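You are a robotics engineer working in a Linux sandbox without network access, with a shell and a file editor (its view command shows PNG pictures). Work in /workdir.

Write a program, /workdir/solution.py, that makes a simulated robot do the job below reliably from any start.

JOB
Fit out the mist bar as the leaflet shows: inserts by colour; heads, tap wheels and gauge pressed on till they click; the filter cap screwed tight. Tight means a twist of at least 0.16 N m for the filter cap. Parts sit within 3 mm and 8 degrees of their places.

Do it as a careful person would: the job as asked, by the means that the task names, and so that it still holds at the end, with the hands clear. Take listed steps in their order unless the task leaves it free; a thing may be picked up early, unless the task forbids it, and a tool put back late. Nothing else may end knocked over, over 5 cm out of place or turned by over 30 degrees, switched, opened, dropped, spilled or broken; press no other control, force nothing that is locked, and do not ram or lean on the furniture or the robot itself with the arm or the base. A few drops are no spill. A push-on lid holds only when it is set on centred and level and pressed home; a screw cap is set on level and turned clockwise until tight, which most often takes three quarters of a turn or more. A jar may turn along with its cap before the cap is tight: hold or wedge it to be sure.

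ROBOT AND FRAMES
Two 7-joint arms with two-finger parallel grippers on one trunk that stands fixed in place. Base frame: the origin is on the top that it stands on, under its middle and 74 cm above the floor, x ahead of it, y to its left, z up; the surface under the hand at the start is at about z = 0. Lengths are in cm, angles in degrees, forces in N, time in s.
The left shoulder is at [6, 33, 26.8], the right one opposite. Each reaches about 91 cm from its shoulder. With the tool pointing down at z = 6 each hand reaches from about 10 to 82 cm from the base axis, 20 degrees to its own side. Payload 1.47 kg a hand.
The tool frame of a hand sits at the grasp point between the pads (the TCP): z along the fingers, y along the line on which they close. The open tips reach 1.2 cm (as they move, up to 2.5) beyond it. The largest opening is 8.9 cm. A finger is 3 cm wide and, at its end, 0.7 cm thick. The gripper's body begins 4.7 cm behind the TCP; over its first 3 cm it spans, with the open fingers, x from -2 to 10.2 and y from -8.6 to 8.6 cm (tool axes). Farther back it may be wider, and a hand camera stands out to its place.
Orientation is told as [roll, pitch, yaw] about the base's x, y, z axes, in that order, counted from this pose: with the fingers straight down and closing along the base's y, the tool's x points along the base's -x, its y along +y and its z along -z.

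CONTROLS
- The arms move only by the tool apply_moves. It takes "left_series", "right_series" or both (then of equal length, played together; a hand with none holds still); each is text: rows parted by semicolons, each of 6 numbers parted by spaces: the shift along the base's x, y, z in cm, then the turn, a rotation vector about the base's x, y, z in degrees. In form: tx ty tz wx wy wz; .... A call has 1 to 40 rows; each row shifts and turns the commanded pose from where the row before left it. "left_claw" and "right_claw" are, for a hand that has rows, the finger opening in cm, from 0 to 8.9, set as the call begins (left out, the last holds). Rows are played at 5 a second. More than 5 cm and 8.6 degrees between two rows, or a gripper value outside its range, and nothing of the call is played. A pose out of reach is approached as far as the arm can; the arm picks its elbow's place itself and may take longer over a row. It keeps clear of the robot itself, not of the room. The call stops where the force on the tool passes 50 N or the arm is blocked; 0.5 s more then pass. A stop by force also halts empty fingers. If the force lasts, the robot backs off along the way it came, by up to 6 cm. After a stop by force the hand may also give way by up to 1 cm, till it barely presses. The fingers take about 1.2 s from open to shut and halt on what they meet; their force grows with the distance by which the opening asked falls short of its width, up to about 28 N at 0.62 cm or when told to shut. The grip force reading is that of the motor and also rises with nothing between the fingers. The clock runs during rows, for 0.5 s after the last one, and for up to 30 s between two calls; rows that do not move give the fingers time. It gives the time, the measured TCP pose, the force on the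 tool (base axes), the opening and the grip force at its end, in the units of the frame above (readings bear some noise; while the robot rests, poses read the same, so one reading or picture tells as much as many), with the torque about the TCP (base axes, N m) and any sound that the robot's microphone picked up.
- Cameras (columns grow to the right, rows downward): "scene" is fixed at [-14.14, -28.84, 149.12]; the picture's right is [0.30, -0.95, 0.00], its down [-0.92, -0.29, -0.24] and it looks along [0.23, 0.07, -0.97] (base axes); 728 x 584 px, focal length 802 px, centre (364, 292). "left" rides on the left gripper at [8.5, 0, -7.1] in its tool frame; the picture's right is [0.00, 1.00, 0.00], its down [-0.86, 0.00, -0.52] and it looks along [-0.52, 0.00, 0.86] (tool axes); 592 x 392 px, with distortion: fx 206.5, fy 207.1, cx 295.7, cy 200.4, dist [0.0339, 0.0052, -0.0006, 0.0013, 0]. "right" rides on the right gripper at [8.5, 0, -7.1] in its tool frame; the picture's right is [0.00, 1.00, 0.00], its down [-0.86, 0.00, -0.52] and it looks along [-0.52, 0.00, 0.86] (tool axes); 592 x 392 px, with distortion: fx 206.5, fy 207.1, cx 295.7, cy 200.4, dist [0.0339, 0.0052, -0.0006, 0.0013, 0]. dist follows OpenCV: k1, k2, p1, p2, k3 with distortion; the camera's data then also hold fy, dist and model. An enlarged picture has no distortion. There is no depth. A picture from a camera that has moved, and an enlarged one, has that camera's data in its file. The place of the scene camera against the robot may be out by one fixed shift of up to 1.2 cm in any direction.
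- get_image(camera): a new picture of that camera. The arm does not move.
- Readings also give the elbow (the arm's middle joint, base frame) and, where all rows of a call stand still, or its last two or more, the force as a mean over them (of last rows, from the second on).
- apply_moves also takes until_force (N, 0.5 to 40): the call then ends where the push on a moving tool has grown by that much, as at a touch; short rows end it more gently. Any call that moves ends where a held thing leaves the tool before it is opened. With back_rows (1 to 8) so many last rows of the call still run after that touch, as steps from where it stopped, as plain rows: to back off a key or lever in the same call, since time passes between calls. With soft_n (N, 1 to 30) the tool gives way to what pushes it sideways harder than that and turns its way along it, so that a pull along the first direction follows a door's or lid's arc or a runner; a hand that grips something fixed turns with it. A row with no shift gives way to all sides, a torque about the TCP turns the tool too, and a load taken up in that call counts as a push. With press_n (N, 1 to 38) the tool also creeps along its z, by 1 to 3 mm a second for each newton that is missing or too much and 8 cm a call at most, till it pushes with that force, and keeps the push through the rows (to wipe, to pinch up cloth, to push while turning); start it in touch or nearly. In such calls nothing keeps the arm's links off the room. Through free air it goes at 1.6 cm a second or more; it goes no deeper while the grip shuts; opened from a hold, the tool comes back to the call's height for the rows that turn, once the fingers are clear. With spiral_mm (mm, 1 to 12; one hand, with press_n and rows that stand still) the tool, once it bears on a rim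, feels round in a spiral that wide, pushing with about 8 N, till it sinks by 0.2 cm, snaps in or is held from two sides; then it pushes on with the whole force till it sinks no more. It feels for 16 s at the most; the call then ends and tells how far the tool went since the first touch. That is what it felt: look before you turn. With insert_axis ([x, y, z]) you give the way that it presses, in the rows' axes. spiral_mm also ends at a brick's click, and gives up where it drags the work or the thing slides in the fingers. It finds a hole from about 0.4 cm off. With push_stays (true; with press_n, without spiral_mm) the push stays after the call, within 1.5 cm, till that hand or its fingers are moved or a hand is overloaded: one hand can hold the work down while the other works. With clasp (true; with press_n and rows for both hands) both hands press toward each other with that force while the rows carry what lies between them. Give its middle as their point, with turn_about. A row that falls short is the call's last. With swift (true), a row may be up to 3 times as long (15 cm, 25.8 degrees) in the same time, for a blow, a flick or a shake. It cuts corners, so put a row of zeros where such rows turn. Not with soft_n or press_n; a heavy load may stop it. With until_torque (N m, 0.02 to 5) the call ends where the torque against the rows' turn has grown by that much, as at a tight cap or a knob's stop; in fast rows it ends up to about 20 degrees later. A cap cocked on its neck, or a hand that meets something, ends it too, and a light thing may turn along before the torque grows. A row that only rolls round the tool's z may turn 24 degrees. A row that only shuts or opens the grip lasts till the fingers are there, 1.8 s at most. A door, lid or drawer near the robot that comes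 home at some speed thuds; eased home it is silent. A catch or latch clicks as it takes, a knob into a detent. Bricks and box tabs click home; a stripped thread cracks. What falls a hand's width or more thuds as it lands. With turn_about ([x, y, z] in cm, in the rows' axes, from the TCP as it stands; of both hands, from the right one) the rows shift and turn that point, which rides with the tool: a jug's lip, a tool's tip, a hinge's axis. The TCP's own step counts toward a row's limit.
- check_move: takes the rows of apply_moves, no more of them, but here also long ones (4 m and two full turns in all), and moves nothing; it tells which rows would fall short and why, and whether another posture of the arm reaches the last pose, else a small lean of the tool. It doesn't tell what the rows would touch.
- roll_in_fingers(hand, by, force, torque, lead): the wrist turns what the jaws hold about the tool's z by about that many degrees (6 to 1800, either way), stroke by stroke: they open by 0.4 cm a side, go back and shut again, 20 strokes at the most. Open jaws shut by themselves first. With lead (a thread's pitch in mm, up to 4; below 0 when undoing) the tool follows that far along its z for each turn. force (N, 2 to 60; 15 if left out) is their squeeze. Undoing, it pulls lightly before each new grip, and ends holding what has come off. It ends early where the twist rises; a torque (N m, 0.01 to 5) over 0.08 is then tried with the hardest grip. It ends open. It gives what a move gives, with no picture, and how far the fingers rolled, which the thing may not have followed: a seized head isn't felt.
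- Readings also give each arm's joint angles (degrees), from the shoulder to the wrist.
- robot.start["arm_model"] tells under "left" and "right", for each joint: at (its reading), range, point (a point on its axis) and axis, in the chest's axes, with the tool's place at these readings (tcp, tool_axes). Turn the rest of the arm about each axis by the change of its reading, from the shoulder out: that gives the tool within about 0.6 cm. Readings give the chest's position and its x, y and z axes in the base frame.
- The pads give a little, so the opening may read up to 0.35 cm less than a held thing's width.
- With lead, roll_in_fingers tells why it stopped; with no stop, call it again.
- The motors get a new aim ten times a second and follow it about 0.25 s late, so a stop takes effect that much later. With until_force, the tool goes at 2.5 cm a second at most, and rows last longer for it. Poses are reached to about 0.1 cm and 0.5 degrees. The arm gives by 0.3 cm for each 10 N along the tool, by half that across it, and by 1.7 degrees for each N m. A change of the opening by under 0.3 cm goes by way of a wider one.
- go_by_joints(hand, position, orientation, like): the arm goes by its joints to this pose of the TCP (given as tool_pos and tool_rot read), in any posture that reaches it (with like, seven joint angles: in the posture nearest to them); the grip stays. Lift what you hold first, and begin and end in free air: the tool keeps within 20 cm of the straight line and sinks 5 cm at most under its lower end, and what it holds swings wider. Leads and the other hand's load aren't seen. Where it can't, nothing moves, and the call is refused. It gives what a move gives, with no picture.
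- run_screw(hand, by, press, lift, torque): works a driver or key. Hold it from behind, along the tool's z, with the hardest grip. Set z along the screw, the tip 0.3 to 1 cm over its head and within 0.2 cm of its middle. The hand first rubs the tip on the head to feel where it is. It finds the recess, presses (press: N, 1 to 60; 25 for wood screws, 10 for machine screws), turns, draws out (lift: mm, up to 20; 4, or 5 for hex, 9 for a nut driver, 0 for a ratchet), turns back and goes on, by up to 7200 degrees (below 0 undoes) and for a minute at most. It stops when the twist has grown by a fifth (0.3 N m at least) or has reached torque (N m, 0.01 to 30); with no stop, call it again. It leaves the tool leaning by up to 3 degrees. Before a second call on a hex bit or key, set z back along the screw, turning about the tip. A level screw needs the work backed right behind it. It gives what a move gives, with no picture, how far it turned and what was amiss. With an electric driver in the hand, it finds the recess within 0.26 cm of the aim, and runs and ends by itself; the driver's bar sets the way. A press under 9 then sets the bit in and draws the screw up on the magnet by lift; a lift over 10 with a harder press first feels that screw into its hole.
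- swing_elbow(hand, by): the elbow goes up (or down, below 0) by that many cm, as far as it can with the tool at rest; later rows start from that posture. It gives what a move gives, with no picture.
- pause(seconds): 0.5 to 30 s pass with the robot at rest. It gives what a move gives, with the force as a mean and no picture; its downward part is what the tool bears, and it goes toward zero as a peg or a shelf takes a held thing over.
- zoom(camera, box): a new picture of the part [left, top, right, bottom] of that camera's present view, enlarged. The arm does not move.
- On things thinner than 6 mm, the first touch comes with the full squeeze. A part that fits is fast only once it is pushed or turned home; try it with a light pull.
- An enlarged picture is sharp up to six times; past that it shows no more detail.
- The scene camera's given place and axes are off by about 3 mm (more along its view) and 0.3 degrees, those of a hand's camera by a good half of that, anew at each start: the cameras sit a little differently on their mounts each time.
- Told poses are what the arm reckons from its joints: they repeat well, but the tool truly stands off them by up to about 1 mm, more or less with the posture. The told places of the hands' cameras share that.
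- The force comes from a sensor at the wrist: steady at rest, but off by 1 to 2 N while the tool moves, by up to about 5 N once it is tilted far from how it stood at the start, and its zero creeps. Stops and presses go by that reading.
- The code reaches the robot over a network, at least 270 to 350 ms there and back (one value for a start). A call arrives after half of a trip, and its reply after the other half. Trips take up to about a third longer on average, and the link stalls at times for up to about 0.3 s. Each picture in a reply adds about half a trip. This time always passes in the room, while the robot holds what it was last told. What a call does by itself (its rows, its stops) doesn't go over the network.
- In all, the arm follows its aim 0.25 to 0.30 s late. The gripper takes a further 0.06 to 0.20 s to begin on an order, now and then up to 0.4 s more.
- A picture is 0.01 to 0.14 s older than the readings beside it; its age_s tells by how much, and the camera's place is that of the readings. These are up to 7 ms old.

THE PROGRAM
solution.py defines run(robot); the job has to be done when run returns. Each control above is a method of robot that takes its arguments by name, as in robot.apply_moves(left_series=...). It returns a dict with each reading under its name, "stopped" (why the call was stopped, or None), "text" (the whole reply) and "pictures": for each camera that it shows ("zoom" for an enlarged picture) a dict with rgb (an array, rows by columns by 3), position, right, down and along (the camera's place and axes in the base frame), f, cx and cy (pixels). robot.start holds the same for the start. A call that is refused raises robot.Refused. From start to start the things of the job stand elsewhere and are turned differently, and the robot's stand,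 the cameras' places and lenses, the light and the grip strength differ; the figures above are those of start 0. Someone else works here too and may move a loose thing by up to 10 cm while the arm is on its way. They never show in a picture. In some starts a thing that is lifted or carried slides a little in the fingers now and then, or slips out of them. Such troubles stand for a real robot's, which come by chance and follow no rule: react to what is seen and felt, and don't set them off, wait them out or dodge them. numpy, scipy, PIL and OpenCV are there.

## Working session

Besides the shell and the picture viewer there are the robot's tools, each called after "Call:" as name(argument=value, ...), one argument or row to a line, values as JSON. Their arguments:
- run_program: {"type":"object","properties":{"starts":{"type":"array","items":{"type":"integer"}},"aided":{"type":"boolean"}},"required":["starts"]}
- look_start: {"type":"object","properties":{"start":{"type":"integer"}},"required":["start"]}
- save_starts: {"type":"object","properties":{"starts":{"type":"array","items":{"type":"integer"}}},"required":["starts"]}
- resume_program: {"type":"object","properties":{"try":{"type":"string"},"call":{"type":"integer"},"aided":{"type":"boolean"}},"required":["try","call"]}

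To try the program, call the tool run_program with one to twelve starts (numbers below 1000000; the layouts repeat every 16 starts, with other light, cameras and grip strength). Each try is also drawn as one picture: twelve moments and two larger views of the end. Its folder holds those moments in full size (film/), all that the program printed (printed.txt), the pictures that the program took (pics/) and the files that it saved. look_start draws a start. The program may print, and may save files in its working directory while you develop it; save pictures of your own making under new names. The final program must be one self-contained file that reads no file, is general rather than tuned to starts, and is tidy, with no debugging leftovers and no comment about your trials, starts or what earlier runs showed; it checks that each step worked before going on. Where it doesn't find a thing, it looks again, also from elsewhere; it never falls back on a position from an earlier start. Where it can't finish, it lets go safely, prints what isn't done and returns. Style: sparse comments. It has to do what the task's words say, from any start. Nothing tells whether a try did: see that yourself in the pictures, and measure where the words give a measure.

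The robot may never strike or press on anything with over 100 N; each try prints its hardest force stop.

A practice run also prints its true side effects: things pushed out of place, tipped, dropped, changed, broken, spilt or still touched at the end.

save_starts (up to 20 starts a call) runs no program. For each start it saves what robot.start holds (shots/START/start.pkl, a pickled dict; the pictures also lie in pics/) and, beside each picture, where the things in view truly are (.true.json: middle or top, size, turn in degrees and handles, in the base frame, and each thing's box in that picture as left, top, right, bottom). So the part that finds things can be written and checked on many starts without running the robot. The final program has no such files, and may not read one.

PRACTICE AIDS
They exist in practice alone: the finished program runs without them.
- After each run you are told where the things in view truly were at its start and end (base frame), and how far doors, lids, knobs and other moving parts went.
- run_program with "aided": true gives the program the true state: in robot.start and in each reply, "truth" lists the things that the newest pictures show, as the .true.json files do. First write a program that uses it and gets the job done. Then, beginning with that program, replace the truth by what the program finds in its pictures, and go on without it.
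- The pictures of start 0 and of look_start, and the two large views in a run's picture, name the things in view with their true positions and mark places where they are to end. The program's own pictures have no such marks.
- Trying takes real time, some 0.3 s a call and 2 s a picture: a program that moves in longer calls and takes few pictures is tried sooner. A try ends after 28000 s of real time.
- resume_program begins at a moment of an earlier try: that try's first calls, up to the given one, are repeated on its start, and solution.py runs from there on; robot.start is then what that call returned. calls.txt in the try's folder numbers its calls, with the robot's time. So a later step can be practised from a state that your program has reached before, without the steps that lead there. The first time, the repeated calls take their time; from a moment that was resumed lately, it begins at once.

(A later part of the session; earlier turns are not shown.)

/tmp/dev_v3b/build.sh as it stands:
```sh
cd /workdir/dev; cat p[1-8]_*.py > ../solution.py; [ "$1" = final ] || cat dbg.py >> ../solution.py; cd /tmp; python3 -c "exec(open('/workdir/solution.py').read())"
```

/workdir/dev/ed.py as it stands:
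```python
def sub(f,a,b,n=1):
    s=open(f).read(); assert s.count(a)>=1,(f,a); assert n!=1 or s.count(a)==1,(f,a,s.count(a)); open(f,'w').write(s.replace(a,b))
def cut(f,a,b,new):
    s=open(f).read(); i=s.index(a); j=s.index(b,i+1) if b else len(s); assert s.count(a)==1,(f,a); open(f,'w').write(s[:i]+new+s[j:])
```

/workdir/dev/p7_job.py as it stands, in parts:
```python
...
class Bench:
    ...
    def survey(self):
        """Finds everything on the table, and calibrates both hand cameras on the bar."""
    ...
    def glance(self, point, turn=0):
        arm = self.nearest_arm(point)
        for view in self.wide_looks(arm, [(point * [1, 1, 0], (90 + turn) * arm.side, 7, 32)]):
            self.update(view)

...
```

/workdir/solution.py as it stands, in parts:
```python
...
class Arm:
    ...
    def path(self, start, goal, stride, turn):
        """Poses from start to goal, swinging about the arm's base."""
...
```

```bash
cd /workdir/dev && cat p7_job.py
```

```text
# ---------------------------------------------------------------- the job

TIME_LIMIT = 2400  # s
TRAVEL_FLOOR = 6.5  # above any loose part
CAP_TWIST, CAP_PITCH_MM, CAP_SEAT = 0.24, 2, 4.6


@dataclass(eq=False)
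class Slot:
    kind: str
    x: float
    y: float
    mouth: float  # height at which the part begins to go on
    seat: float = BAR_TOP

    @property
    def clicks(self):
        return self.kind in ("wheel", "head", "gauge")

    def shares_place(self, other):
        return (self.x, self.y) == (other.x, other.y)


def slots(bar):
    """The places in the leaflet's order."""
    row = [(k - 2) * PITCH for k in range(5)]
    return ([Slot("wheel", STEM_ROW, y, STEM_TOP) for y in row]
            + [Slot(colour, 0, y, SOCKET_TOP) for colour, y in zip(bar.colours, row)]
            + [Slot("head", 0, y, SOCKET_TOP) for y in row]
            + [Slot("gauge", *GAUGE_STEM, STEM_TOP), Slot("screen", *NECK, NECK_TOP),
               Slot("cap", *NECK, NECK_TOP, CAP_SEAT)])


class Bench:
    """What stands on the table, and how the arms move and look among it."""

    def __init__(self, robot):
        self.arms = [Arm(robot, name) for name in ("left", "right")]
        self.stands = [pillar(arm.base, r, height) for arm in self.arms for r, height in ((6.5, 1), (5, 24))]
        self.stands.append(pillar(np.array([-2.0, 0, 0]), 5, 40))
        self.bar, self.furniture, self.loose, self.filled, self.overview = None, [], [], [], []

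    @property
    def fitted(self):
        return [standing(slot.kind, self.bar.at(slot.x, slot.y, slot.seat)) for slot in self.filled]

    @property
    def fixtures(self):
        return self.stands + self.furniture + self.fitted + (self.bar.blocks() if self.bar else [])

    def obstacles(self, *without):
        return self.fixtures + [part for part in self.loose if part not in without]

    def nearest_arm(self, point):
        return min(self.arms, key=lambda arm: flat(point, arm.base))

    def routes(self, arm, goal, gap):
        """Lists of waypoints over everything on the way, the lowest first."""
        start, obstacles = arm.pose, self.obstacles()

        def room(pose, floor=TRAVEL_FLOOR):
            return arm.clearance(pose, gap, obstacles, arm.held, floor)

        def above(pose, height, aside):
            away = (pose[:3] - self.nearest_arm(pose).base) * [1, 1, 0]
            shift = aside * unit(away) * (np.linalg.norm(away) < 26)
            return np.r_[pose[:2] + shift[:2], max(pose[2], height), pose[3:]]

        for height, radius, aside in itertools.product((11, 13.5, 16, 20, 26, 34), (0, 40, 27), (0, 6)):
            ends = [above(pose, height, aside) for pose in (start, goal)]
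            slants = [(low, high) for low, high in zip((start, goal), ends) if flat(low, high) > 0]
            turns = [np.r_[(arm.base + radius * heading(arm.azimuth(p)))[:2], p[2:4], 0] for p in ends if radius]
            stops = ends[:1] + turns + ends[1:]
            steps = [ends[0]]
            for stop in stops[1:]:
                steps += arm.path(steps[-1], stop, 3, 12)
            if ((slants or not aside) and all(map(arm.within_reach, steps[4:-1]))
                    and all(arm.lowest(p, gap) > TRAVEL_FLOOR + 0.8 for p in ends)
                    and all(room(p, -9) > min(room(low, -9), 0.2) - 0.1
                            for low, high in slants for p in np.linspace(low, high, 12))
                    and all(room(p) > 0.8 for p in steps[2:-1])):
                stops = [start] + stops + [goal]
                yield [b for a, b in zip(stops, stops[1:]) if np.abs(a - b).max() > 0.01] or [goal]

    def move(self, arm, goal, gap=None, then=()):
        """Goes to the goal by a route from which the arm can go on to `then`; false where there is none."""
        for stops in itertools.islice(self.routes(arm, goal, max(arm.gap, gap or 0)), 4):
            if arm.reaches(*stops, *then):
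                arm.parked = False
                arm.go(*stops, gap=gap)
                return True
        return False

    def park(self, arm):
        if not arm.parked:
            arm.parked = self.move(arm, np.r_[arm.base + [24, 21 * arm.side, 32], 135 * arm.side, 0])
            if arm.parked and arm.tangled:
                arm.untangle()

    def travel(self, arm, goal, gap=None, then=()):
        """Moves one arm, with the other out of its way; false where it cannot get there."""
        self.park(next(other for other in self.arms if other is not arm))
        if arm.tangled:
            if arm.held and self.move(arm, goal, gap, then):
                return True
            self.park(arm)
        return self.move(arm, goal, gap, then)

    def look(self, arm, point, yaw, tilt=0, distance=22, zoom=2.2):
        """A picture of the point from the free viewpoint that is nearest to the one asked for."""
        options = itertools.product(range(-180, 180, 15), {tilt, 0, 20, -15, -25}, (0, 5, 12))
        obstacles, refused = self.obstacles(), []
        for turn, lean, farther in sorted(options, key=lambda o: abs(o[0]) + 2 * abs(o[1] - tilt) + 6 * o[2]):
            pose = arm.viewpoint(point, yaw + turn, lean, distance + farther)
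            if (len(refused) < 6 and all(np.abs(pose - other).sum() > 25 for other in refused) and arm.within_reach(pose)
                    and arm.clearance(pose, arm.gap, obstacles, floor=TRAVEL_FLOOR) > 1.2):
                if self.travel(arm, pose):
                    view = arm.picture(point, zoom)
                    view.fixtures = self.fixtures
                    return view
                refused.append(pose)
        raise Stuck("there is no free viewpoint")

    def wide_looks(self, arm, requests):
        """Pictures for those of the (point, yaw, tilt, distance) that can be taken."""
        views = []
        for request in requests:
            with suppress(Stuck):
                views.append(self.look(arm, *request, zoom=1.8))
        return views

    def survey(self):
        """Finds everything on the table, and calibrates both hand cameras on the bar."""
        for arm in self.arms:
            arm.play(arm.rows([np.r_[arm.position[:2], 36, arm.pose[3:]]], 4, 8))
        for x in (35, 46, 26):
            views = {arm: self.wide_looks(arm, [(np.array([x, arm.side * y, 0]), 90 * arm.side, 7, 46)
                                                for y in (59, 42, 25, 8)]) for arm in self.arms}
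            self.overview = sum(views.values(), [])
            bar = find_bar(self.overview)
            if bar:
                break
        else:
            raise Stuck("the bar was not found")
        self.bar, self.furniture = bar, find_leaflet(self.overview, bar) + find_cloth(self.overview)
        for arm in reversed(self.arms):
            views[arm] += self.wide_looks(arm, [(bar.at(-1, 0, BAR_TOP), bar.yaw + arm.side * yaw, *rest)
                                                for yaw, *rest in ((90, -25, 17), (180, 0, 24), (270, -25, 17))])
            for view in views[arm]:
                view.fix = arm.fix
            for reach in (0.6, 0.6, 1.0, 0.6):
                self.bar, share = fit_bar(self.bar, views[arm], 1.0, reach, fix=arm.fix)
                if share > 0.75:
                    break
        for view in self.overview:
            view.fixtures = self.fixtures
        self.loose = find_parts(self.overview)

    def update(self, view):
        """Brings the list of loose parts in line with a new picture; returns the parts that it shows."""
        found = find_parts([view])
        self.loose = [part for part in self.loose
                      if view.masked[view.pixels(view.project(part.centre))] or not -1 < match(part, [view], 0.45).score < 0.1]
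        for part in found:
            if part.score > 0.45 and not any(flat(part.centre, known.centre) < 1.5 for known in self.loose):
                self.loose.append(part)
        return found

    def glance(self, point, turn=0):
        arm = self.nearest_arm(point)
        for view in self.wide_looks(arm, [(point * [1, 1, 0], (90 + turn) * arm.side, 7, 32)]):
            self.update(view)

    def search(self, kind, last):
        """Looks over the table, from where the part was last and then from another side, until one shows."""
        grid = [np.array([x, y, 0.0]) for x in (14, 34, 54) for y in self.bar.origin[1] + np.arange(-54, 60, 16)]
        for turn, point in itertools.product((0, 120), [last] + sorted(grid, key=lambda point: flat(point, last))):
            self.glance(point, turn)
            if any(part.kind == kind for part in self.loose):
                return
        raise Missing(f"no {named(kind)} is to be found")

    def examine(self, arm, part, yaw, thorough):
        """Measures a loose part from close by, and from two sides unless it plainly stands."""
        views = [self.look(arm, part.centre, yaw)]
        found = [p for p in self.update(views[0]) if p.kind == part.kind and flat(p.centre, part.centre) < 1.5]
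        self.loose = [p for p in self.loose if p is not part and p not in found]
        solid = locate((found + [part])[0], views)
        if not found and (solid.score < 0.7 or flat(solid.centre, part.centre) > 0.7):
            raise Lost(part.kind, part.centre)
        self.loose.append(solid)
        if thorough or solid.lean > 8 or solid.score < 0.6:
            views += [self.look(arm, solid.centre, bearing(solid.axis) + side, -30, 24, 3) for side in (0, 180)]
            solid = locate(solid, views)
        if solid.shape.bore:
            low, high = (hollowness(solid, views, height) for height in (0, solid.shape.height))
            if (0.2 if high is None else high) > (0.2 if low is None else low):
                solid = locate(solid.flipped(), views)
        self.loose[-1] = solid
        return solid, views


class Job(Bench):
    def __init__(self, robot):
        super().__init__(robot)
        self.failed, self.last_seen = [], {}

    def fitting_yaw(self, arm):
        return self.bar.yaw + 90 * arm.side

    def serves(self, arm, slot):
        return arm.within_reach(np.r_[self.bar.at(slot.x, slot.y, 13), self.fitting_yaw(arm), 0])

    def direct(self, grasp, slot):
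        return grasp.final_tilt == 0 and not grasp.lying and self.serves(grasp.arm, slot)

    def failures(self, part):
        return sum(flat(grasp.pose, part.centre) < 3 for grasp in self.failed)

    def ranked_grasps(self, part, slot):
        def merit(grasp):
            arm = grasp.arm
            fitting = np.r_[self.bar.at(slot.x, slot.y), self.fitting_yaw(arm), 0]
            tried = sum(flat(grasp.pose, other.pose) < 3 and grasp.unlike(other) < 25 for other in self.failed)
            return (grasp.merit + 1.5 * self.direct(grasp, slot) - 1.5 * tried
                    - 0.002 * abs(arm.twist(grasp.pose) - arm.twist(fitting)))

        return sorted(grasps(part, self.arms, self.obstacles(part)), key=merit, reverse=True)

    def hover(self, part, slot):
        """Brings a hand over the part, ready for the best grasp that it can reach; returns that grasp."""
        refused = []
        for grasp in self.ranked_grasps(part, slot):
            if len(refused) < 8 and all(grasp.unlike(other) >= 25 for other in refused):
                self.failed.append(grasp)
                height = max(grasp.pose[2], part.centre[2] + part.depth + 4)
                if self.travel(grasp.arm, np.r_[grasp.pose[:2], height, grasp.pose[3:]], grasp.gap, [grasp.pose]):
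                    return grasp
                refused.append(grasp)
        raise Stuck(f"there is no way to grip the {named(part.kind)}")

    def handy(self, part, slot):
        """Whether a part that rests so is easy to take further."""
        return any(grasp.room > 0.6 and grasp.arm.stretch(grasp.pose) > CRAMPED + 1
                   and (self.direct(grasp, slot) if part.lean < 10 else not grasp.lying)
                   for grasp in grasps(part, self.arms, self.obstacles()))

    def resting_places(self, arm, tilt, slot):
        """Poses that set the held part on a level, free spot from where it can go on to the slot."""
        start, held, obstacles = arm.pose, arm.held, self.obstacles()
        points = np.array([(x, y, 0.0) for x in np.arange(16, 50, 1.5) for y in np.arange(-56, 56, 1.5)])
        free = np.min([thing.distance(points + UP * 0.5) for thing in obstacles], axis=0) - held.shape.radius
        away = np.array([np.linalg.norm(points - a.base, axis=1) for a in self.arms])
        served = away[[self.serves(a, slot) for a in self.arms]].min(0, initial=np.inf) < 61
        keep = served & (away.min(0) > 24.5) & (free > 3)
        cost = (np.linalg.norm(points[keep, :2] - start[:2], axis=1) / 30 - np.minimum(free[keep], 6) / 3
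                + 8 * np.maximum(roughness(self.overview, points[keep]), 0.2))
        gap = 2 * held.shape.radius + 1.4
        offered = []
        for point in points[keep][np.argsort(cost)[:200]]:
            for twist in sorted(range(30, 360, 30), key=lambda twist: abs(twist - arm.twist(start))):
                pose = pose_for(held, point, arm.azimuth(point) + twist, tilt)
                if (all(flat(pose, other) > 6 or abs(turned(pose[3] - other[3])) > 75 for other in offered)
                        and arm.within_reach(pose) and arm.clearance(pose, gap, obstacles) > 1.0
                        and self.handy(held.moved(attitude(*pose[3:]), pose[:3]), slot)):
                    offered.append(pose)
                    yield pose

    def rake(self, arm, part):
        """One finger has landed on a board's edge: draws the part away from that side."""
        pose, across, unloaded = arm.pose, arm.rotation[:, 1], arm.reading("moment")
        arm.play([np.r_[0, 0, -0.3, 0, 0, 0]] + [np.zeros(6)] * 3)
        away = -across * np.sign(np.cross(UP, arm.reading("moment") - unloaded) @ across)
        arm.play([np.r_[0, 0, 0.4, 0, 0, 0]])
        goal = pose + np.r_[(arm.gap / 2 + 1.4) * away + 0.1 * UP, 0, 0]
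        if arm.clearance(goal, arm.gap, self.obstacles(part)) > 0:
            arm.feel(goal, force=5)
            part.centre = part.centre + (arm.position - pose[:3]) * [1, 1, 0] - 0.8 * away

    def pick(self, part, slot, views):
        """Hovers over the part, checks its place once more, and grips it; returns the grasp."""
        grasp = self.hover(part, slot)
        arm = grasp.arm
        view = arm.picture(part.centre, 2.2)
        self.loose.remove(part)
        part = locate(part, views + [view])
        if fit_solid(part, [view], [0.2, 0.2, 0.001, 0.01, 0.01, 0.01], 0.2).score < 0.3:
            raise Lost(part.kind, part.centre)
        self.loose.append(part)
        options = [g for g in grasps(part, [arm], self.obstacles(part)) if g.unlike(grasp) < 15]
        if not options:
            raise Stuck(f"the {named(part.kind)} does not rest as it seemed to")
        grasp = min(options, key=grasp.unlike)
        if abs(arm.gap - grasp.gap) > 0.3:
            arm.grip(grasp.gap)
        touched = arm.feel(np.r_[grasp.pose[:2], arm.position[2] - 0.3, grasp.pose[3:]], grasp.pose, force=4)
        short = np.linalg.norm(arm.position - grasp.pose[:3])
        if short > min(0.65, part.shape.radius / 2):
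            if touched and part.lean > 60 and short < LEVELS[1]:
                self.rake(arm, part)
            raise Stuck(f"the fingers did not get down around the {named(part.kind)}")
        if touched:
            arm.play([np.r_[0, 0, 0.08, 0, 0, 0]])
        arm.grip(0)
        self.loose.remove(part)
        arm.held = Solid(part.kind, (part.centre - arm.position) @ arm.rotation * [1, 0, 1], grasp.held.axis)
        if not arm.holding():
            arm.held = None
            arm.grip(grasp.gap)
            raise Lost(part.kind, part.centre)
        self.failed.pop()
        return grasp

    def measure_held(self, arm, view):
        if not arm.holding():
            raise Stuck(f"the {named(arm.held.kind)} left the fingers")
        axes = arm.rotation
        arm.held = in_fingers(arm.carried(), view, axes).moved(axes.T, -arm.position @ axes)

    def release(self, arm, extra):
        arm.held = None
        arm.play([np.zeros(6)] * 5, arm.gap + extra)

    def set_down(self, arm, tilt, slot):
        for pose in itertools.islice(self.resting_places(arm, tilt, slot), 10):
            if self.travel(arm, pose + [0, 0, LEVELS[1] + 1.2, 0, 0], then=[pose]):
                break
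        else:
            raise Stuck("there is no free spot to set a part down")
        point = arm.carried().centre * [1, 1, 0]
        self.measure_held(arm, arm.picture(arm.carried().centre, 2.5))
        tilt = float(np.clip(level_tilt(arm.held, pose[4]), LOWEST_TILT - 3, HIGHEST_TILT + 3))
        pose = pose_for(arm.held, point, pose[3], tilt)
        arm.feel(pose + [0, 0, LEVELS[1] + 0.7, 0, 0], pose - [0, 0, 0.4, 0, 0], force=2.5, stride=0.2)
        self.loose.append(arm.carried())
        self.loose[-1].score = 1.0
        self.release(arm, 1.4)

    def align(self, arm, slot, height):
        """Measures the held part and the bar in one picture; returns the pose with its foot on the slot at z = 0."""
        yaw = self.fitting_yaw(arm)
        pose = pose_for(arm.held, self.bar.at(slot.x, slot.y), yaw, level_tilt(arm.held, 0))
        if not self.travel(arm, pose + [0, 0, height, 0, 0], then=[pose + [0, 0, slot.seat, 0, 0]]):
            raise Stuck(f"the {arm.name} arm has no way to the bar")
        view, hiding = arm.picture(arm.carried().at(0), 1.9), self.fitted + [arm.carried()]
        bar, share = fit_bar(self.bar, [view], 1.0, 0.5, hiding, view.fix)
        if share < 0.6 and slot.kind != "cap":
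            bar, share = fit_bar(bar, [view], 1.0, 0.5, hiding, view.fix)
        if share < 0.15 and slot.kind != "cap":  # the cap hides most of the marks
            raise Lost("bar", bar.origin)
        if share < 0.4:
            bar, view.fix = self.bar, arm.fix
        self.measure_held(arm, view)
        tilt = level_tilt(arm.held, 0)
        if abs(tilt) > (3 if slot.kind == "cap" else 12):
            raise Stuck(f"the {named(slot.kind)} has turned in the fingers")
        return pose_for(arm.held, bar.at(slot.x, slot.y), yaw, tilt)

    def enter(self, arm, slot):
        """Brings the held part past the slot's mouth; returns the pose with its foot at z = 0."""
        top = max([slot.mouth] + [s.seat + SHAPES[s.kind].height for s in self.filled if s.shares_place(slot)])
        inside = slot.mouth - (0.15 if slot.kind == "cap" else 0.55)
        for aside in (0, 0, 0.15, -0.15):
            pose = self.align(arm, slot, top + 2)
            pose[:3] += aside * heading(pose[3])
            if not arm.feel(pose + [0, 0, top + 0.6, 0, 0], force=6):
                arm.feel(pose + [0, 0, inside - 0.3, 0, 0], force=7 if slot.clicks else 3.5, stride=0.3)
            if inside < arm.position[2] - pose[2] < top + 0.35 and slot.kind != "cap" and arm.holding():
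                arm.play([np.zeros(6)] * 3, press_n=12 if slot.clicks else 5, spiral_mm=4)
            if not arm.holding():
                raise Stuck(f"the {named(slot.kind)} left the fingers")
            if arm.position[2] - pose[2] < inside:
                return np.r_[arm.position[:2], pose[2:]]
        raise Stuck(f"the {named(slot.kind)} does not go on")

    def press(self, arm, slot, force):
        """Presses on the part's top with the closed fingertips; returns how far it stands above its seat."""
        pose = np.r_[arm.position[:2], slot.seat + SHAPES[slot.kind].height + tip_reach(0), arm.pose[3], 0]
        arm.go(pose + [0, 0, 2.2, 0, 0])
        arm.grip(0)
        arm.feel(pose - [0, 0, 0.9, 0, 0], force=force, stride=0.25)
        return arm.position[2] - pose[2]

    def screw(self, arm, slot):
        """Rolls the cap on until the twist is reached; true if it is then down on its seat."""
        grip = np.r_[arm.position[:2], CAP_SEAT + 1.2 + tip_reach(arm.gap), arm.pose[3], 0]
        arm.held = None
        for _ in range(4):
            arm.call("roll_in_fingers", hand=arm.name, by=1440, force=30, torque=CAP_TWIST, lead=CAP_PITCH_MM)
            if "torque asked" in arm.state["text"]:
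                return abs(self.press(arm, slot, 4)) < 0.25
            arm.grip(7)
            arm.feel(np.r_[grip[:3], arm.pose[3], 0], force=5)
        return False

    def retake(self, arm, slot, rise):
        """Grips a part again that stands proud on its slot."""
        shape = SHAPES[slot.kind]
        reach = tip_reach(2 * shape.radius) + shape.tips
        arm.play([np.r_[0, 0, 0.4, 0, 0, 0]] + [np.zeros(6)] * 4, 2 * shape.radius + 1.0)
        arm.feel(np.r_[arm.position[:2], slot.seat + rise + reach, arm.pose[3], 0], force=4)
        arm.grip(0)
        arm.held = Solid(slot.kind, UP * (reach - shape.height / 2), -UP)

    def fit(self, arm, slot):
        """Puts the held part on; returns whether it is home."""
        arm.heard.clear()
        pose = self.enter(arm, slot)
        if slot.kind == "cap":
            return self.screw(arm, slot)
        deeper, force, leeway = (0.75, 17, 0.6) if slot.clicks else (0.3, 3.5, 0.35)
        if not (slot.clicks and arm.heard_click()):
            arm.feel(pose + [0, 0, slot.seat - deeper, 0, 0], force=force, stride=0.25)
        if slot.clicks:
            if not arm.heard_click() and arm.carried().at(0)[2] > slot.seat + leeway:
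                arm.play([np.zeros(6)] * 3, press_n=14, spiral_mm=3)
            if arm.heard_click():
                self.release(arm, 0.9)
                return True
            self.measure_held(arm, arm.picture(arm.carried().at(0), 1.9))
        if arm.carried().at(0)[2] < slot.seat + leeway:
            self.release(arm, 0.9)
            rise = self.press(arm, slot, 26 if slot.clicks else 3)
            if rise < -0.4:
                raise Lost(slot.kind, arm.position)
            if slot.clicks and arm.heard_click() or rise < (0.1 if slot.clicks else 0.3):
                return True
            self.retake(arm, slot, rise)
        raise Stuck(f"the {named(slot.kind)} does not go down to its seat")

    def attempt(self, slot):
        """Takes a part one step toward the slot; returns whether it is home, or None while it is still loose."""
        target = self.bar.at(slot.x, slot.y)
        if all(part.kind != slot.kind for part in self.loose):
            self.search(slot.kind, self.last_seen.get(slot.kind, target))
        parts = sorted((p for p in self.loose if p.kind == slot.kind), key=lambda p: (
            0.02 * flat(p.centre, target) + 2 * (p.lean > 8) + 4 * (p.score < 0.45) + 0.7 * self.failures(p)))
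        neighbours = [p for p in self.loose if p not in parts and p.distance(parts[0].centre) < 5]
        plans = ((part, self.ranked_grasps(part, slot)) for part in parts + neighbours)
        part, options = next((plan for plan in plans if plan[1]), (parts[0], []))
        arm = options[0].arm if options else self.nearest_arm(part.centre)
        part, views = self.examine(arm, part, options[0].pose[3] if options else 90 * arm.side, self.failures(part) > 0)
        grasp = self.pick(part, slot, views)
        if part.kind == slot.kind and self.direct(grasp, slot):
            return self.fit(grasp.arm, slot)
        return self.set_down(grasp.arm, grasp.final_tilt, slot)

    def empty_hands(self, slot):
        for arm in self.arms:
            if arm.holding():
                self.set_down(arm, level_tilt(arm.held, arm.pose[4]), slot)
            elif arm.held:
                kind, arm.held = arm.held.kind, None
                raise Lost(kind, arm.position)

    def fill(self, slot):
        """Keeps at the slot, taking up each mishap; returns whether its part is home."""
        strays = []
        for _ in range(10):
            if max(arm.state["clock"] for arm in self.arms) > TIME_LIMIT:
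                break
            try:
                self.empty_hands(slot)
                while strays:
                    stray = strays.pop()
                    self.survey() if stray.kind == "bar" else self.glance(stray.place)
                home = self.attempt(slot)
                if home is not None:
                    self.filled.append(slot)
                    return home
            except Stuck as trouble:
                print(trouble)
                if isinstance(trouble, Missing):
                    break
                if isinstance(trouble, Lost):
                    strays.append(trouble)
                    self.last_seen[trouble.kind] = trouble.place
        return False

    def withdraw(self, slot):
        """Puts down whatever is still held, and takes both hands away."""
        with suppress(Stuck):
            self.empty_hands(slot)
        for arm in self.arms:
            with suppress(Stuck):
                if arm.held:
                    arm.feel(arm.pose * [1, 1, 0, 1, 1], force=2.5)
                    self.release(arm, 1.4)
                self.park(arm)


def run(robot):
    job = Job(robot)
    try:
        job.survey()
    except Stuck as trouble:
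        print(f"Nothing is done: {trouble}")
        return
    places, done = slots(job.bar), []
    for slot in 2 * places:
        beneath = [other for other in places[:places.index(slot)] if other.shares_place(slot)]
        if slot not in job.filled and all(other in done for other in beneath) and job.fill(slot):
            done.append(slot)
    job.withdraw(places[-1])
    for slot in places:
        if slot not in done:
            print(f"Not done: the {named(slot.kind)} {slot.y + 2 * PITCH:.1f} cm along the bar from the first socket")
```

```bash
cd /workdir && python3 - <<'E'
import sys; sys.path.insert(0,'dev')
from ed import *
sub('dev/p7_job.py','''                    self.survey() if stray.kind == "bar" else self.glance(stray.place)
''','''                    if stray.kind == "bar":
                        self.survey()
                    else:
                        self.glance(stray.place)
''')
E
sh dev/build.sh; cat dev/dbg.py; for d in runs/01[3-8]*; do echo $d $(stat -c %y $d/calls.txt | cut -c12-19) $(wc -l < $d/calls.txt) $(ls $d/pics | wc -l); done; awk 'length>125' solution.py | wc -l
```

```text
import builtins, traceback, time as _t
_log = open('log.txt', 'w')
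def _f(v):
    if isinstance(v, Solid): return f"<{v.kind} {_f(v.centre)} l{v.lean:.1f} h{bearing(v.axis):.0f} s{v.score:.2f}>"
    if isinstance(v, Bar): return f"<bar {_f(v.origin[:2])} {v.yaw:.2f}>"
    if isinstance(v, Grasp): return f"<{v.arm.name} {_f(v.pose)} gap{v.gap:.1f} fin{v.final_tilt} e{v.edge} room{v.room:.2f} held{_f(v.held.centre)}>"
    if isinstance(v, Slot): return f"<{v.kind} y{v.y:.1f}>"
    if isinstance(v, Arm): return v.name[0].upper()
    if isinstance(v, (View, Job)): return ''
    if isinstance(v, (np.ndarray, list, tuple)): return '[' + ' '.join(_f(x) for x in v) + ']'
    if isinstance(v, (float, np.floating)): return f"{v:.2f}"
    return str(v)
def _w(*a): builtins.print(*a, file=_log, flush=True)
def print(*a): _w('!!', *a); builtins.print(*a)
def _trace(owner, name, after=None):
    f = getattr(owner, name) if owner else globals()[name]
    def g(*a, **k):
        r = f(*a, **k)
        _w(name, *(after(r, *a) if after else [_f(x) for x in a] + ['->', _f(r)]))
        return r
    setattr(owner, name, g) if owner else globals().__setitem__(name, g)
_n = [0]; _call = Arm.call; _pic = Arm.picture; _reach = Arm.reaches
def _c(s, control, **k):
    r = _call(s, control, **k); _n[0] += 1; st = s.state
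    ex = [l[:110] for l in st['text'].split('\n') if l and not l.startswith(('left_', 'right_', 'left j', 'right j', 'chest', 'clock'))]
    _w(f"  #{_n[0]} {st['clock']} {_f(s)} {_f(s.pose)} F{st[s.name+'_ft_force']} g{s.gap:.2f} j{[round(j) for j in st[s.name+'_joint angles'][:5]]}", {a: b for a, b in k.items() if 'series' not in a and a != 'swift'} or '', ex or '')
    return r
def _p(s, *a):
    _n[0] += 1; _w(f"  #{_n[0]} pic"); return _pic(s, *a)
def _r(s, *a):
    _n[0] += 1; ck = s.robot.check_move; T = []
    class P:
        def check_move(self, **k): T.append(ck(**k)); return T[-1]
    rb, s.robot = s.robot, P()
    try: r = _reach(s, *a)
    finally: s.robot = rb
    if not r: _w(f"  #{_n[0]} check {_f(s)} {_f(a)}", T[0]['text'][20:170])
    return r
Arm.call = _c; Arm.picture = _p; Arm.reaches = _r
_trace(Job, 'survey', lambda r, j: [_f(j.bar), _f(j.loose), _f([a.fix * [1, 1, 1, 57, 57, 57] for a in j.arms])])
for _k in ('examine', 'pick', 'fit', 'press', 'search', 'rake', 'retake', 'glance'): _trace(Job, _k)
_trace(None, 'locate', lambda r, g, v: [_f(g), len(v), '->', _f(r)])
_trace(None, 'in_fingers', lambda r, g, *a: [_f(g), '->', _f(r)])
_trace(Job, 'measure_held', lambda r, j, a, v: [_f(a.held), f'tilt {level_tilt(a.held, 0):.1f}'])
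_trace(None, 'fit_bar', lambda r, *a: [_f(r), _f(a[1][0].fix * [1, 1, 1, 57, 57, 57])])
_trace(None, 'hollowness', lambda r, *a: [_f(r)])
_run = run
def run(robot):
    try: _run(robot)
    except Exception: _w(traceback.format_exc()); raise
runs/013_start0 00:00:00 411 212
runs/013_start1 00:00:00 507 254
runs/013_start2 00:00:00 432 230
runs/013_start3 00:00:00 440 226
runs/013_start4 00:00:00 365 196
runs/013_start6 00:00:00 556 308
runs/014_start2 00:00:00 83 0
runs/015_start2 00:00:00 65 0
runs/016_start11 00:00:00 382 196
runs/016_start13 00:00:00 363 186
runs/016_start15 00:00:00 1781 1270
runs/016_start17 00:00:00 393 182
runs/016_start21 00:00:00 324 160
runs/016_start22 00:00:00 2562 1652
runs/016_start23 00:00:00 387 194
runs/016_start24 00:00:00 770 334
runs/016_start26 00:00:00 409 228
runs/016_start28 00:00:00 343 122
runs/016_start30 00:00:00 21369 232
runs/016_start9 00:00:00 403 198
runs/017_start0 00:00:00 140 6
runs/018_start14 00:00:00 24 6
5ls: cannot access 'runs/014_start2/pics': No such file or directory
ls: cannot access 'runs/015_start2/pics': No such file or directory
```

Call:
run_program(
  starts=[38,40,44,46,47,32,34,35],
)

```text
start 38: the program ran to its end; ended at 877 s after 430 calls; force stops 0; side effects: none; picture: runs/019_start38/film.png
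truly, at the start (base frame, cm): mist bar middle [40.0, -10.0, 2.8], turned -90.0 degrees; red flow insert middle [23.8, -39.8, 2.4], turned -157.0 degrees; blue flow insert middle [23.4, -13.5, 1.5], turned 102.0 degrees; yellow flow insert middle [24.8, -25.8, 1.5], turned 127.0 degrees; blue flow insert middle [26.5, -43.2, 2.4], turned -74.0 degrees; red flow insert middle [34.5, -38.7, 2.4], turned -104.0 degrees; filter screen middle [48.5, -7.4, 2.1], turned -64.0 degrees; mist head middle [19.9, -27.3, 2.7], turned 132.0 degrees; tap wheel middle [46.8, 31.9, 1.3], turned -63.0 degrees; mist head middle [23.5, -17.4, 2.7], turned 175.0 degrees; tap wheel middle [38.5, 38.0, 0.9], turned -109.0 degrees; mist head middle [29.8, -17.0, 2.7], turned 133.0 degrees; tap wheel middle [29.8, -2.4, 0.9], turned -10.0 degrees; mist head middle [34.5, -34.0, 3.6], turned -93.0 degrees; tap wheel middle [27.8, 13.7, 1.8], turned -174.0 degrees; mist head middle [41.8, -47.2, 3.6], turned 149.0 degrees
truly, at the end (base frame, cm): mist bar middle [40.0, -10.0, 2.8], turned -90.0 degrees; blue flow insert middle [41.5, -19.6, 4.5], turned 87.0 degrees; yellow flow insert middle [41.5, -15.2, 4.5], turned 129.0 degrees; filter screen middle [39.4, 4.1, 5.1], turned -18.0 degrees; mist head middle [41.5, -10.8, 5.7], turned 135.0 degrees; tap wheel middle [37.1, -10.8, 3.9], turned -64.0 degrees; mist head middle [41.5, -15.2, 5.7], turned 160.0 degrees; tap wheel middle [37.1, -6.4, 3.9], turned -168.0 degrees; mist head middle [41.5, -19.6, 5.7], turned 79.0 degrees; tap wheel middle [37.1, -24.0, 3.9], turned -40.0 degrees; mist head middle [41.5, -24.0, 5.7], turned -77.0 degrees; tap wheel middle [37.1, -19.6, 3.9], turned -153.0 degrees; mist head middle [41.5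, -6.3, 5.7], turned -150.0 degrees; tap wheel middle [37.1, -15.2, 3.9], turned 114.0 degrees; filter cap middle [39.4, 4.0, 6.2], turned -30.0 degrees; pressure gauge middle [39.4, -1.4, 4.4], turned 52.0 degrees

start 40: the program ran to its end; ended at 1039 s after 618 calls; force stops 0; side effects: none; picture: runs/019_start40/film.png
truly, at the start (base frame, cm): mist bar middle [41.8, 0.5, 2.8], turned -89.0 degrees; red flow insert middle [14.8, -34.8, 1.5], turned -4.0 degrees; blue flow insert middle [32.1, -9.4, 1.5], turned 4.0 degrees; yellow flow insert middle [25.5, -28.8, 2.4], turned 85.0 degrees; blue flow insert middle [26.5, -45.3, 1.5], turned 24.0 degrees; red flow insert middle [32.0, -30.8, 2.4], turned -70.0 degrees; filter screen middle [21.0, 7.1, 2.1], turned -3.0 degrees; mist head middle [30.3, -37.8, 3.6], turned -112.0 degrees; tap wheel middle [38.2, 48.6, 0.9], turned -115.0 degrees; mist head middle [22.7, -1.1, 2.7], turned 114.0 degrees; tap wheel middle [47.0, 41.2, 1.8], turned -6.0 degrees; mist head middle [27.6, -7.1, 2.7], turned -132.0 degrees; mist head middle [19.8, -23.5, 2.7], turned 179.0 degrees; tap wheel middle [38.7, 37.5, 1.8], turned -82.0 degrees; mist head middle [12.7, -25.4, 2.7], turned -146.0 degrees; tap wheel middle [29.8, 6.8, 0.9], turned 42.0 degrees
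truly, at the end (base frame, cm): mist bar middle [41.7, 0.6, 2.8], turned -89.0 degrees; blue flow insert middle [43.3, -9.0, 4.5], turned -10.0 degrees; filter screen middle [41.0, 14.5, 5.1], turned 26.0 degrees; mist head middle [43.2, 4.2, 5.7], turned -51.0 degrees; tap wheel middle [38.9, -0.3, 3.9], turned 169.0 degrees; mist head middle [43.4, -9.0, 5.7], turned 83.0 degrees; tap wheel middle [38.9, -4.7, 3.9], turned -36.0 degrees; mist head middle [43.4, -13.4, 5.7], turned -162.0 degrees; tap wheel middle [38.8, 4.1, 3.9], turned -103.0 degrees; mist head middle [43.3, -4.6, 5.7], turned -175.0 degrees; tap wheel middle [39.0, -9.1, 3.9], turned -97.0 degrees; mist head middle [43.3, -0.2, 5.7], turned -170.0 degrees; tap wheel middle [39.0, -13.5, 3.9], turned 10.0 degrees; filter cap middle [41.0, 14.5, 6.2], turned 72.0 degrees; pressure gauge middle [41.0, 9.1, 4.4], turned -94.0 degrees; yellow painting shirt middle [38.9, -53.0, 3.3], its own corners (two of the hem, then the upper outer ends) [[30.5, -54.0, 0.2], [37.5, -52.6, 0.1], [43.4, -62.8, 0.1], [32.9, -45.6, 0.1]], the middle of its top edge [47.6, -55.6, 0.2], 21% lying open
the wheel is not where it should be
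there is no way to grip the red insert
there is no way to grip the red insert
there is no way to grip the red insert
there is no way to grip the red insert
the gauge has turned in the fingers

start 44: the program ran to its end; ended at 1001 s after 492 calls; force stops 0; side effects: none; picture: runs/019_start44/film.png
truly, at the start (base frame, cm): mist bar middle [39.3, 9.5, 2.8], turned -86.0 degrees; blue flow insert middle [33.2, -13.3, 2.4], turned 22.0 degrees; yellow flow insert middle [22.3, -10.5, 1.5], turned -126.0 degrees; blue flow insert middle [27.4, -25.5, 2.4], turned -117.0 degrees; red flow insert middle [33.1, -21.5, 2.4], turned -90.0 degrees; filter screen middle [65.6, 28.7, 2.1], turned 64.0 degrees; mist head middle [60.0, -22.8, 2.7], turned 178.0 degrees; tap wheel middle [28.0, 22.4, 0.9], turned -108.0 degrees; mist head middle [48.0, -19.2, 3.6], turned 124.0 degrees; tap wheel middle [18.4, 32.4, 0.9], turned 117.0 degrees; mist head middle [13.5, -23.2, 2.7], turned 159.0 degrees; tap wheel middle [26.8, 54.4, 0.9], turned 24.0 degrees; mist head middle [24.0, 3.7, 2.7], turned -135.0 degrees; tap wheel middle [31.9, 37.7, 1.8], turned 96.0 degrees; mist head middle [15.4, -13.6, 2.7], turned -64.0 degrees; tap wheel middle [26.8, 40.3, 1.8], turned 17.0 degrees
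truly, at the end (base frame, cm): mist bar middle [39.3, 9.5, 2.8], turned -86.0 degrees; filter screen middle [37.7, 23.4, 5.1], turned -1.0 degrees; mist head middle [40.5, 13.2, 5.8], turned -125.0 degrees; tap wheel middle [37.4, -4.7, 3.9], turned -133.0 degrees; mist head middle [41.8, -4.4, 5.7], turned 143.0 degrees; tap wheel middle [37.1, -0.3, 3.9], turned -5.0 degrees; mist head middle [40.8, 8.8, 5.7], turned 169.0 degrees; tap wheel middle [36.1, 12.9, 3.9], turned -62.0 degrees; mist head middle [41.5, 0.0, 5.7], turned -116.0 degrees; tap wheel middle [36.8, 4.1, 3.9], turned 41.0 degrees; mist head middle [41.2, 4.4, 5.7], turned -30.0 degrees; tap wheel middle [36.4, 8.5, 3.9], turned -39.0 degrees; filter cap middle [37.7, 23.4, 6.2], turned 150.0 degrees; pressure gauge middle [38.1, 18.0, 4.4], turned 154.0 degrees; yellow painting shirt middle [38.9, -43.0, 3.3], its own corners (two of the hem, then the upper outer ends) [[30.5, -43.9, 0.2], [37.5, -42.6, 0.1], [43.4, -52.7, 0.1], [32.9, -35.6, 0.1]], the middle of its top edge [47.6, -45.6, 0.2], 21% lying open; filter and tap board middle [36.8, 40.2, 0.5], turned -91.0 degrees
the fingers did not get down around the head
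the screen is not where it should be

start 46: the program ran to its end; ended at 996 s after 499 calls; force stops 0; side effects: none; picture: runs/019_start46/film.png
truly, at the start (base frame, cm): mist bar middle [42.0, -4.7, 2.8], turned -86.0 degrees; red flow insert middle [29.1, -37.4, 2.4], turned -45.0 degrees; blue flow insert middle [25.6, -14.6, 1.5], turned -67.0 degrees; yellow flow insert middle [12.5, -27.1, 1.5], turned -52.0 degrees; blue flow insert middle [18.7, -35.5, 1.5], turned 158.0 degrees; red flow insert middle [33.1, -36.5, 2.4], turned -90.0 degrees; filter screen middle [27.1, -10.2, 2.1], turned 47.0 degrees; mist head middle [30.7, -27.4, 3.6], turned 110.0 degrees; mist head middle [53.1, -40.6, 1.4], turned 89.0 degrees; tap wheel middle [26.8, 22.8, 1.8], turned -90.0 degrees; mist head middle [16.3, -40.5, 2.7], turned -17.0 degrees; tap wheel middle [57.8, 21.6, 0.9], turned -56.0 degrees; mist head middle [12.6, -48.4, 2.7], turned -114.0 degrees; tap wheel middle [32.1, -2.3, 0.9], turned 90.0 degrees; mist head middle [54.4, -36.3, 1.4], turned 93.0 degrees; tap wheel middle [36.7, 22.9, 1.8], turned 65.0 degrees
truly, at the end (base frame, cm): mist bar middle [42.0, -4.7, 2.8], turned -86.0 degrees; blue flow insert middle [44.1, -14.2, 4.5], turned -93.0 degrees; filter screen middle [40.3, 9.2, 5.1], turned 51.0 degrees; mist head middle [44.5, -18.6, 5.7], turned 113.0 degrees; tap wheel middle [38.8, -1.3, 3.9], turned 34.0 degrees; mist head middle [43.2, -1.0, 5.7], turned 20.0 degrees; tap wheel middle [39.4, -10.1, 3.9], turned -116.0 degrees; mist head middle [43.8, -9.7, 5.8], turned -4.0 degrees; tap wheel middle [39.1, -5.7, 3.9], turned 112.0 degrees; mist head middle [44.1, -14.2, 5.7], turned -13.0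 degrees; tap wheel middle [40.1, -18.9, 3.9], turned 67.0 degrees; mist head middle [43.5, -5.4, 5.7], turned 137.0 degrees; tap wheel middle [39.7, -14.5, 3.9], turned 54.0 degrees; filter cap middle [40.3, 9.2, 6.2], turned 64.0 degrees; pressure gauge middle [40.7, 3.8, 4.4], turned -58.0 degrees; yellow painting shirt middle [38.9, -58.0, 3.3], its own corners (two of the hem, then the upper outer ends) [[30.5, -58.9, 0.2], [37.5, -57.6, 0.1], [43.4, -67.7, 0.1], [32.9, -50.6, 0.1]], the middle of its top edge [47.7, -60.6, 0.2], 21% lying open
the wheel is not where it should be

start 47: the program ran to its end; ended at 965 s after 459 calls; force stops 0; side effects: none; picture: runs/019_start47/film.png
truly, at the start (base frame, cm): mist bar middle [38.1, -11.1, 2.8], turned -84.0 degrees; red flow insert middle [27.1, -43.9, 2.4], turned 11.0 degrees; blue flow insert middle [28.9, -34.2, 2.4], turned 118.0 degrees; yellow flow insert middle [23.5, -32.9, 2.4], turned 35.0 degrees; blue flow insert middle [16.1, -50.5, 1.5], turned 130.0 degrees; red flow insert middle [31.2, -46.6, 2.4], turned -123.0 degrees; filter screen middle [25.0, -7.6, 2.1], turned -133.0 degrees; mist head middle [23.0, -26.9, 2.7], turned 69.0 degrees; tap wheel middle [25.0, 6.1, 0.9], turned -73.0 degrees; mist head middle [38.0, -36.4, 3.6], turned -119.0 degrees; tap wheel middle [33.0, 37.7, 0.9], turned -176.0 degrees; mist head middle [35.4, -41.9, 3.6], turned -110.0 degrees; mist head middle [47.7, -51.0, 3.6], turned 156.0 degrees; tap wheel middle [45.9, 30.2, 1.8], turned 46.0 degrees; mist head middle [54.1, -45.8, 1.4], turned -89.0 degrees; tap wheel middle [21.4, -0.2, 0.9], turned 110.0 degrees
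truly, at the end (base frame, cm): mist bar middle [38.0, -11.0, 2.8], turned -84.0 degrees; blue flow insert middle [40.6, -20.4, 4.5], turned 125.0 degrees; filter screen middle [35.9, 2.8, 5.1], turned -141.0 degrees; mist head middle [40.1, -16.0, 5.7], turned 63.0 degrees; tap wheel middle [36.2, -20.9, 3.9], turned -51.0 degrees; mist head middle [41.1, -24.8, 5.7], turned -97.0 degrees; tap wheel middle [34.8, -7.8, 3.9], turned 114.0 degrees; mist head middle [40.6, -20.4, 5.7], turned -73.0 degrees; tap wheel middle [35.2, -12.1, 3.9], turned -64.0 degrees; mist head middle [39.6, -11.6, 5.8], turned -156.0 degrees; tap wheel middle [35.7, -16.5, 3.9], turned -22.0 degrees; mist head middle [39.1, -7.3, 5.7], turned -133.0 degrees; tap wheel middle [36.7, -25.3, 3.9], turned 57.0 degrees; filter cap middle [35.9, 2.8, 6.2], turned -132.0 degrees; pressure gauge middle [36.5, -2.5, 4.4], turned -132.0 degrees; yellow painting shirt middle [38.9, -63.0, 3.3], its own corners (two of the hem, then the upper outer ends) [[30.5, -63.9, 0.2], [37.5, -62.6, 0.1], [43.4, -72.7, 0.1], [32.9, -55.6, 0.1]], the middle of its top edge [47.7, -65.6, 0.2], 21% lying open

start 32: the program ran to its end; ended at 1015 s after 508 calls; force stops 0; side effects: none; picture: runs/019_start32/film.png
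truly, at the start (base frame, cm): mist bar middle [38.8, -9.2, 2.8], turned -97.0 degrees; blue flow insert middle [35.6, -37.2, 2.4], turned -95.0 degrees; yellow flow insert middle [20.8, -20.5, 1.5], turned 127.0 degrees; red flow insert middle [35.9, -46.0, 2.4], turned -55.0 degrees; filter screen middle [12.5, 25.8, 2.1], turned 40.0 degrees; mist head middle [56.4, -50.1, 1.4], turned -140.0 degrees; tap wheel middle [31.2, 34.8, 0.9], turned -14.0 degrees; mist head middle [46.5, -33.0, 3.6], turned -150.0 degrees; tap wheel middle [36.4, 22.0, 1.8], turned 41.0 degrees; mist head middle [30.2, -45.6, 3.6], turned -17.0 degrees; tap wheel middle [24.7, -9.2, 0.9], turned -120.0 degrees; mist head middle [19.4, -15.6, 2.7], turned 15.0 degrees; tap wheel middle [45.1, 20.1, 1.8], turned -22.0 degrees; mist head middle [19.6, -39.6, 1.4], turned 88.0 degrees; tap wheel middle [11.8, 2.9, 0.9], turned -175.0 degrees; filter cap middle [52.9, 21.2, 2.2], turned 40.0 degrees
truly, at the end (base frame, cm): mist bar middle [38.7, -9.2, 2.8], turned -97.0 degrees; blue flow insert middle [39.1, -18.9, 4.5], turned -57.0 degrees; red flow insert middle [38.6, -23.3, 4.5], turned -18.0 degrees; filter screen middle [39.8, 4.8, 5.1], turned 68.0 degrees; mist head middle [40.7, -5.8, 5.7], turned -71.0 degrees; tap wheel middle [36.3, -5.2, 3.9], turned -66.0 degrees; mist head middle [38.6, -23.2, 5.7], turned -127.0 degrees; tap wheel middle [35.8, -9.6, 3.9], turned 5.0 degrees; mist head middle [39.6, -14.5, 5.7], turned 37.0 degrees; tap wheel middle [34.2, -22.7, 3.9], turned -156.0 degrees; mist head middle [39.1, -18.9, 5.7], turned -22.0 degrees; tap wheel middle [35.2, -14.0, 3.9], turned -58.0 degrees; mist head middle [40.1, -10.1, 5.7], turned 72.0 degrees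; tap wheel middle [34.7, -18.4, 3.9], turned -151.0 degrees; filter cap middle [39.8, 4.8, 6.2], turned -52.0 degrees; pressure gauge middle [39.2, -0.6, 4.4], turned -15.0 degrees
the gauge has turned in the fingers
the cap does not rest as it seemed to

start 34: the program ran to its end; ended at 950 s after 488 calls; force stops 0; side effects: none; picture: runs/019_start34/film.png
truly, at the start (base frame, cm): mist bar middle [42.8, 8.2, 2.8], turned -91.0 degrees; red flow insert middle [7.3, -11.4, 1.5], turned 128.0 degrees; blue flow insert middle [29.3, -18.8, 2.4], turned 159.0 degrees; yellow flow insert middle [17.5, -8.2, 1.5], turned 18.0 degrees; blue flow insert middle [24.1, -30.5, 2.4], turned 66.0 degrees; red flow insert middle [33.1, -21.5, 2.4], turned -90.0 degrees; filter screen middle [17.6, 34.9, 2.1], turned -133.0 degrees; mist head middle [46.4, -20.5, 3.6], turned 152.0 degrees; tap wheel middle [22.4, 26.5, 0.9], turned 35.0 degrees; mist head middle [36.6, -28.7, 3.6], turned 32.0 degrees; tap wheel middle [37.1, 47.6, 1.8], turned -78.0 degrees; mist head middle [18.6, -28.6, 2.7], turned -87.0 degrees; tap wheel middle [36.5, 40.1, 1.8], turned -158.0 degrees; mist head middle [21.6, 2.2, 2.7], turned -135.0 degrees; tap wheel middle [29.5, 57.7, 0.9], turned 163.0 degrees; mist head middle [33.1, -12.6, 3.6], turned 159.0 degrees
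truly, at the end (base frame, cm): mist bar middle [42.8, 8.2, 2.8], turned -91.0 degrees; filter screen middle [42.4, 22.1, 5.1], turned 165.0 degrees; mist head middle [44.2, -1.5, 5.7], turned -170.0 degrees; tap wheel middle [39.7, -5.8, 3.9], turned 62.0 degrees; mist head middle [44.3, 7.4, 5.7], turned 76.0 degrees; tap wheel middle [39.8, 3.0, 3.9], turned -137.0 degrees; mist head middle [44.3, 11.7, 5.7], turned -81.0 degrees; tap wheel middle [39.8, -1.4, 3.9], turned 141.0 degrees; mist head middle [44.2, 2.9, 5.7], turned -106.0 degrees; tap wheel middle [39.9, 11.8, 3.9], turned 87.0 degrees; mist head middle [44.1, -5.8, 5.7], turned 159.0 degrees; tap wheel middle [39.9, 7.4, 3.9], turned 162.0 degrees; filter cap middle [42.3, 22.2, 6.2], turned 80.0 degrees; pressure gauge middle [42.3, 16.8, 4.4], turned 59.0 degrees; yellow painting shirt middle [38.9, -43.0, 3.3], its own corners (two of the hem, then the upper outer ends) [[30.5, -44.0, 0.2], [37.5, -42.6, 0.1], [43.4, -52.8, 0.1], [32.9, -35.6, 0.1]], the middle of its top edge [47.6, -45.6, 0.2], 21% lying open; filter and tap board middle [36.5, 41.5, 0.5], turned -90.0 degrees
the head does not go down to its seat
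the head does not go down to its seat

start 35: the program ran to its end; ended at 875 s after 451 calls; force stops 0; side effects: none; picture: runs/019_start35/film.png
truly, at the start (base frame, cm): mist bar middle [40.0, 5.0, 2.8], turned -90.0 degrees; red flow insert middle [26.7, -29.6, 2.4], turned -132.0 degrees; blue flow insert middle [32.9, -15.1, 1.5], turned 28.0 degrees; yellow flow insert middle [13.0, -18.7, 1.5], turned 72.0 degrees; blue flow insert middle [17.7, -33.0, 1.5], turned -150.0 degrees; red flow insert middle [37.0, -30.6, 2.4], turned -171.0 degrees; filter screen middle [48.9, 23.3, 2.1], turned -3.0 degrees; mist head middle [27.9, -39.2, 1.4], turned 1.0 degrees; tap wheel middle [30.4, 13.9, 0.9], turned 22.0 degrees; mist head middle [21.1, 10.7, 2.7], turned -173.0 degrees; tap wheel middle [49.2, 42.5, 1.8], turned -75.0 degrees; mist head middle [24.3, 4.5, 2.7], turned -101.0 degrees; tap wheel middle [32.9, 40.8, 1.8], turned -100.0 degrees; mist head middle [27.9, -18.5, 3.6], turned 66.0 degrees; tap wheel middle [56.7, 26.2, 0.9], turned 46.0 degrees; mist head middle [29.6, -2.8, 2.7], turned 154.0 degrees
truly, at the end (base frame, cm): mist bar middle [39.9, 5.0, 2.8], turned -90.0 degrees; blue flow insert middle [41.5, -4.6, 4.5], turned 44.0 degrees; filter screen middle [39.3, 19.0, 5.1], turned -10.0 degrees; mist head middle [41.4, 8.5, 5.7], turned 165.0 degrees; tap wheel middle [37.1, -9.0, 3.9], turned 38.0 degrees; mist head middle [41.4, -0.3, 5.7], turned -159.0 degrees; tap wheel middle [37.0, 8.6, 3.9], turned -122.0 degrees; mist head middle [41.5, -4.7, 5.8], turned -84.0 degrees; tap wheel middle [37.0, 4.2, 3.9], turned -130.0 degrees; mist head middle [41.4, 4.2, 5.7], turned 81.0 degrees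; tap wheel middle [37.0, -4.6, 3.9], turned -134.0 degrees; mist head middle [41.5, -9.0, 5.7], turned 139.0 degrees; tap wheel middle [37.0, -0.2, 3.9], turned -126.0 degrees; filter cap middle [39.3, 19.0, 6.2], turned -74.0 degrees; pressure gauge middle [39.3, 13.6, 4.4], turned 167.0 degrees; yellow painting shirt middle [38.9, -48.0, 3.2], its own corners (two of the hem, then the upper outer ends) [[30.5, -49.0, 0.2], [37.5, -47.6, 0.1], [43.4, -57.8, 0.1], [32.9, -40.6, 0.1]], the middle of its top edge [47.6, -50.6, 0.2], 21% lying open
```

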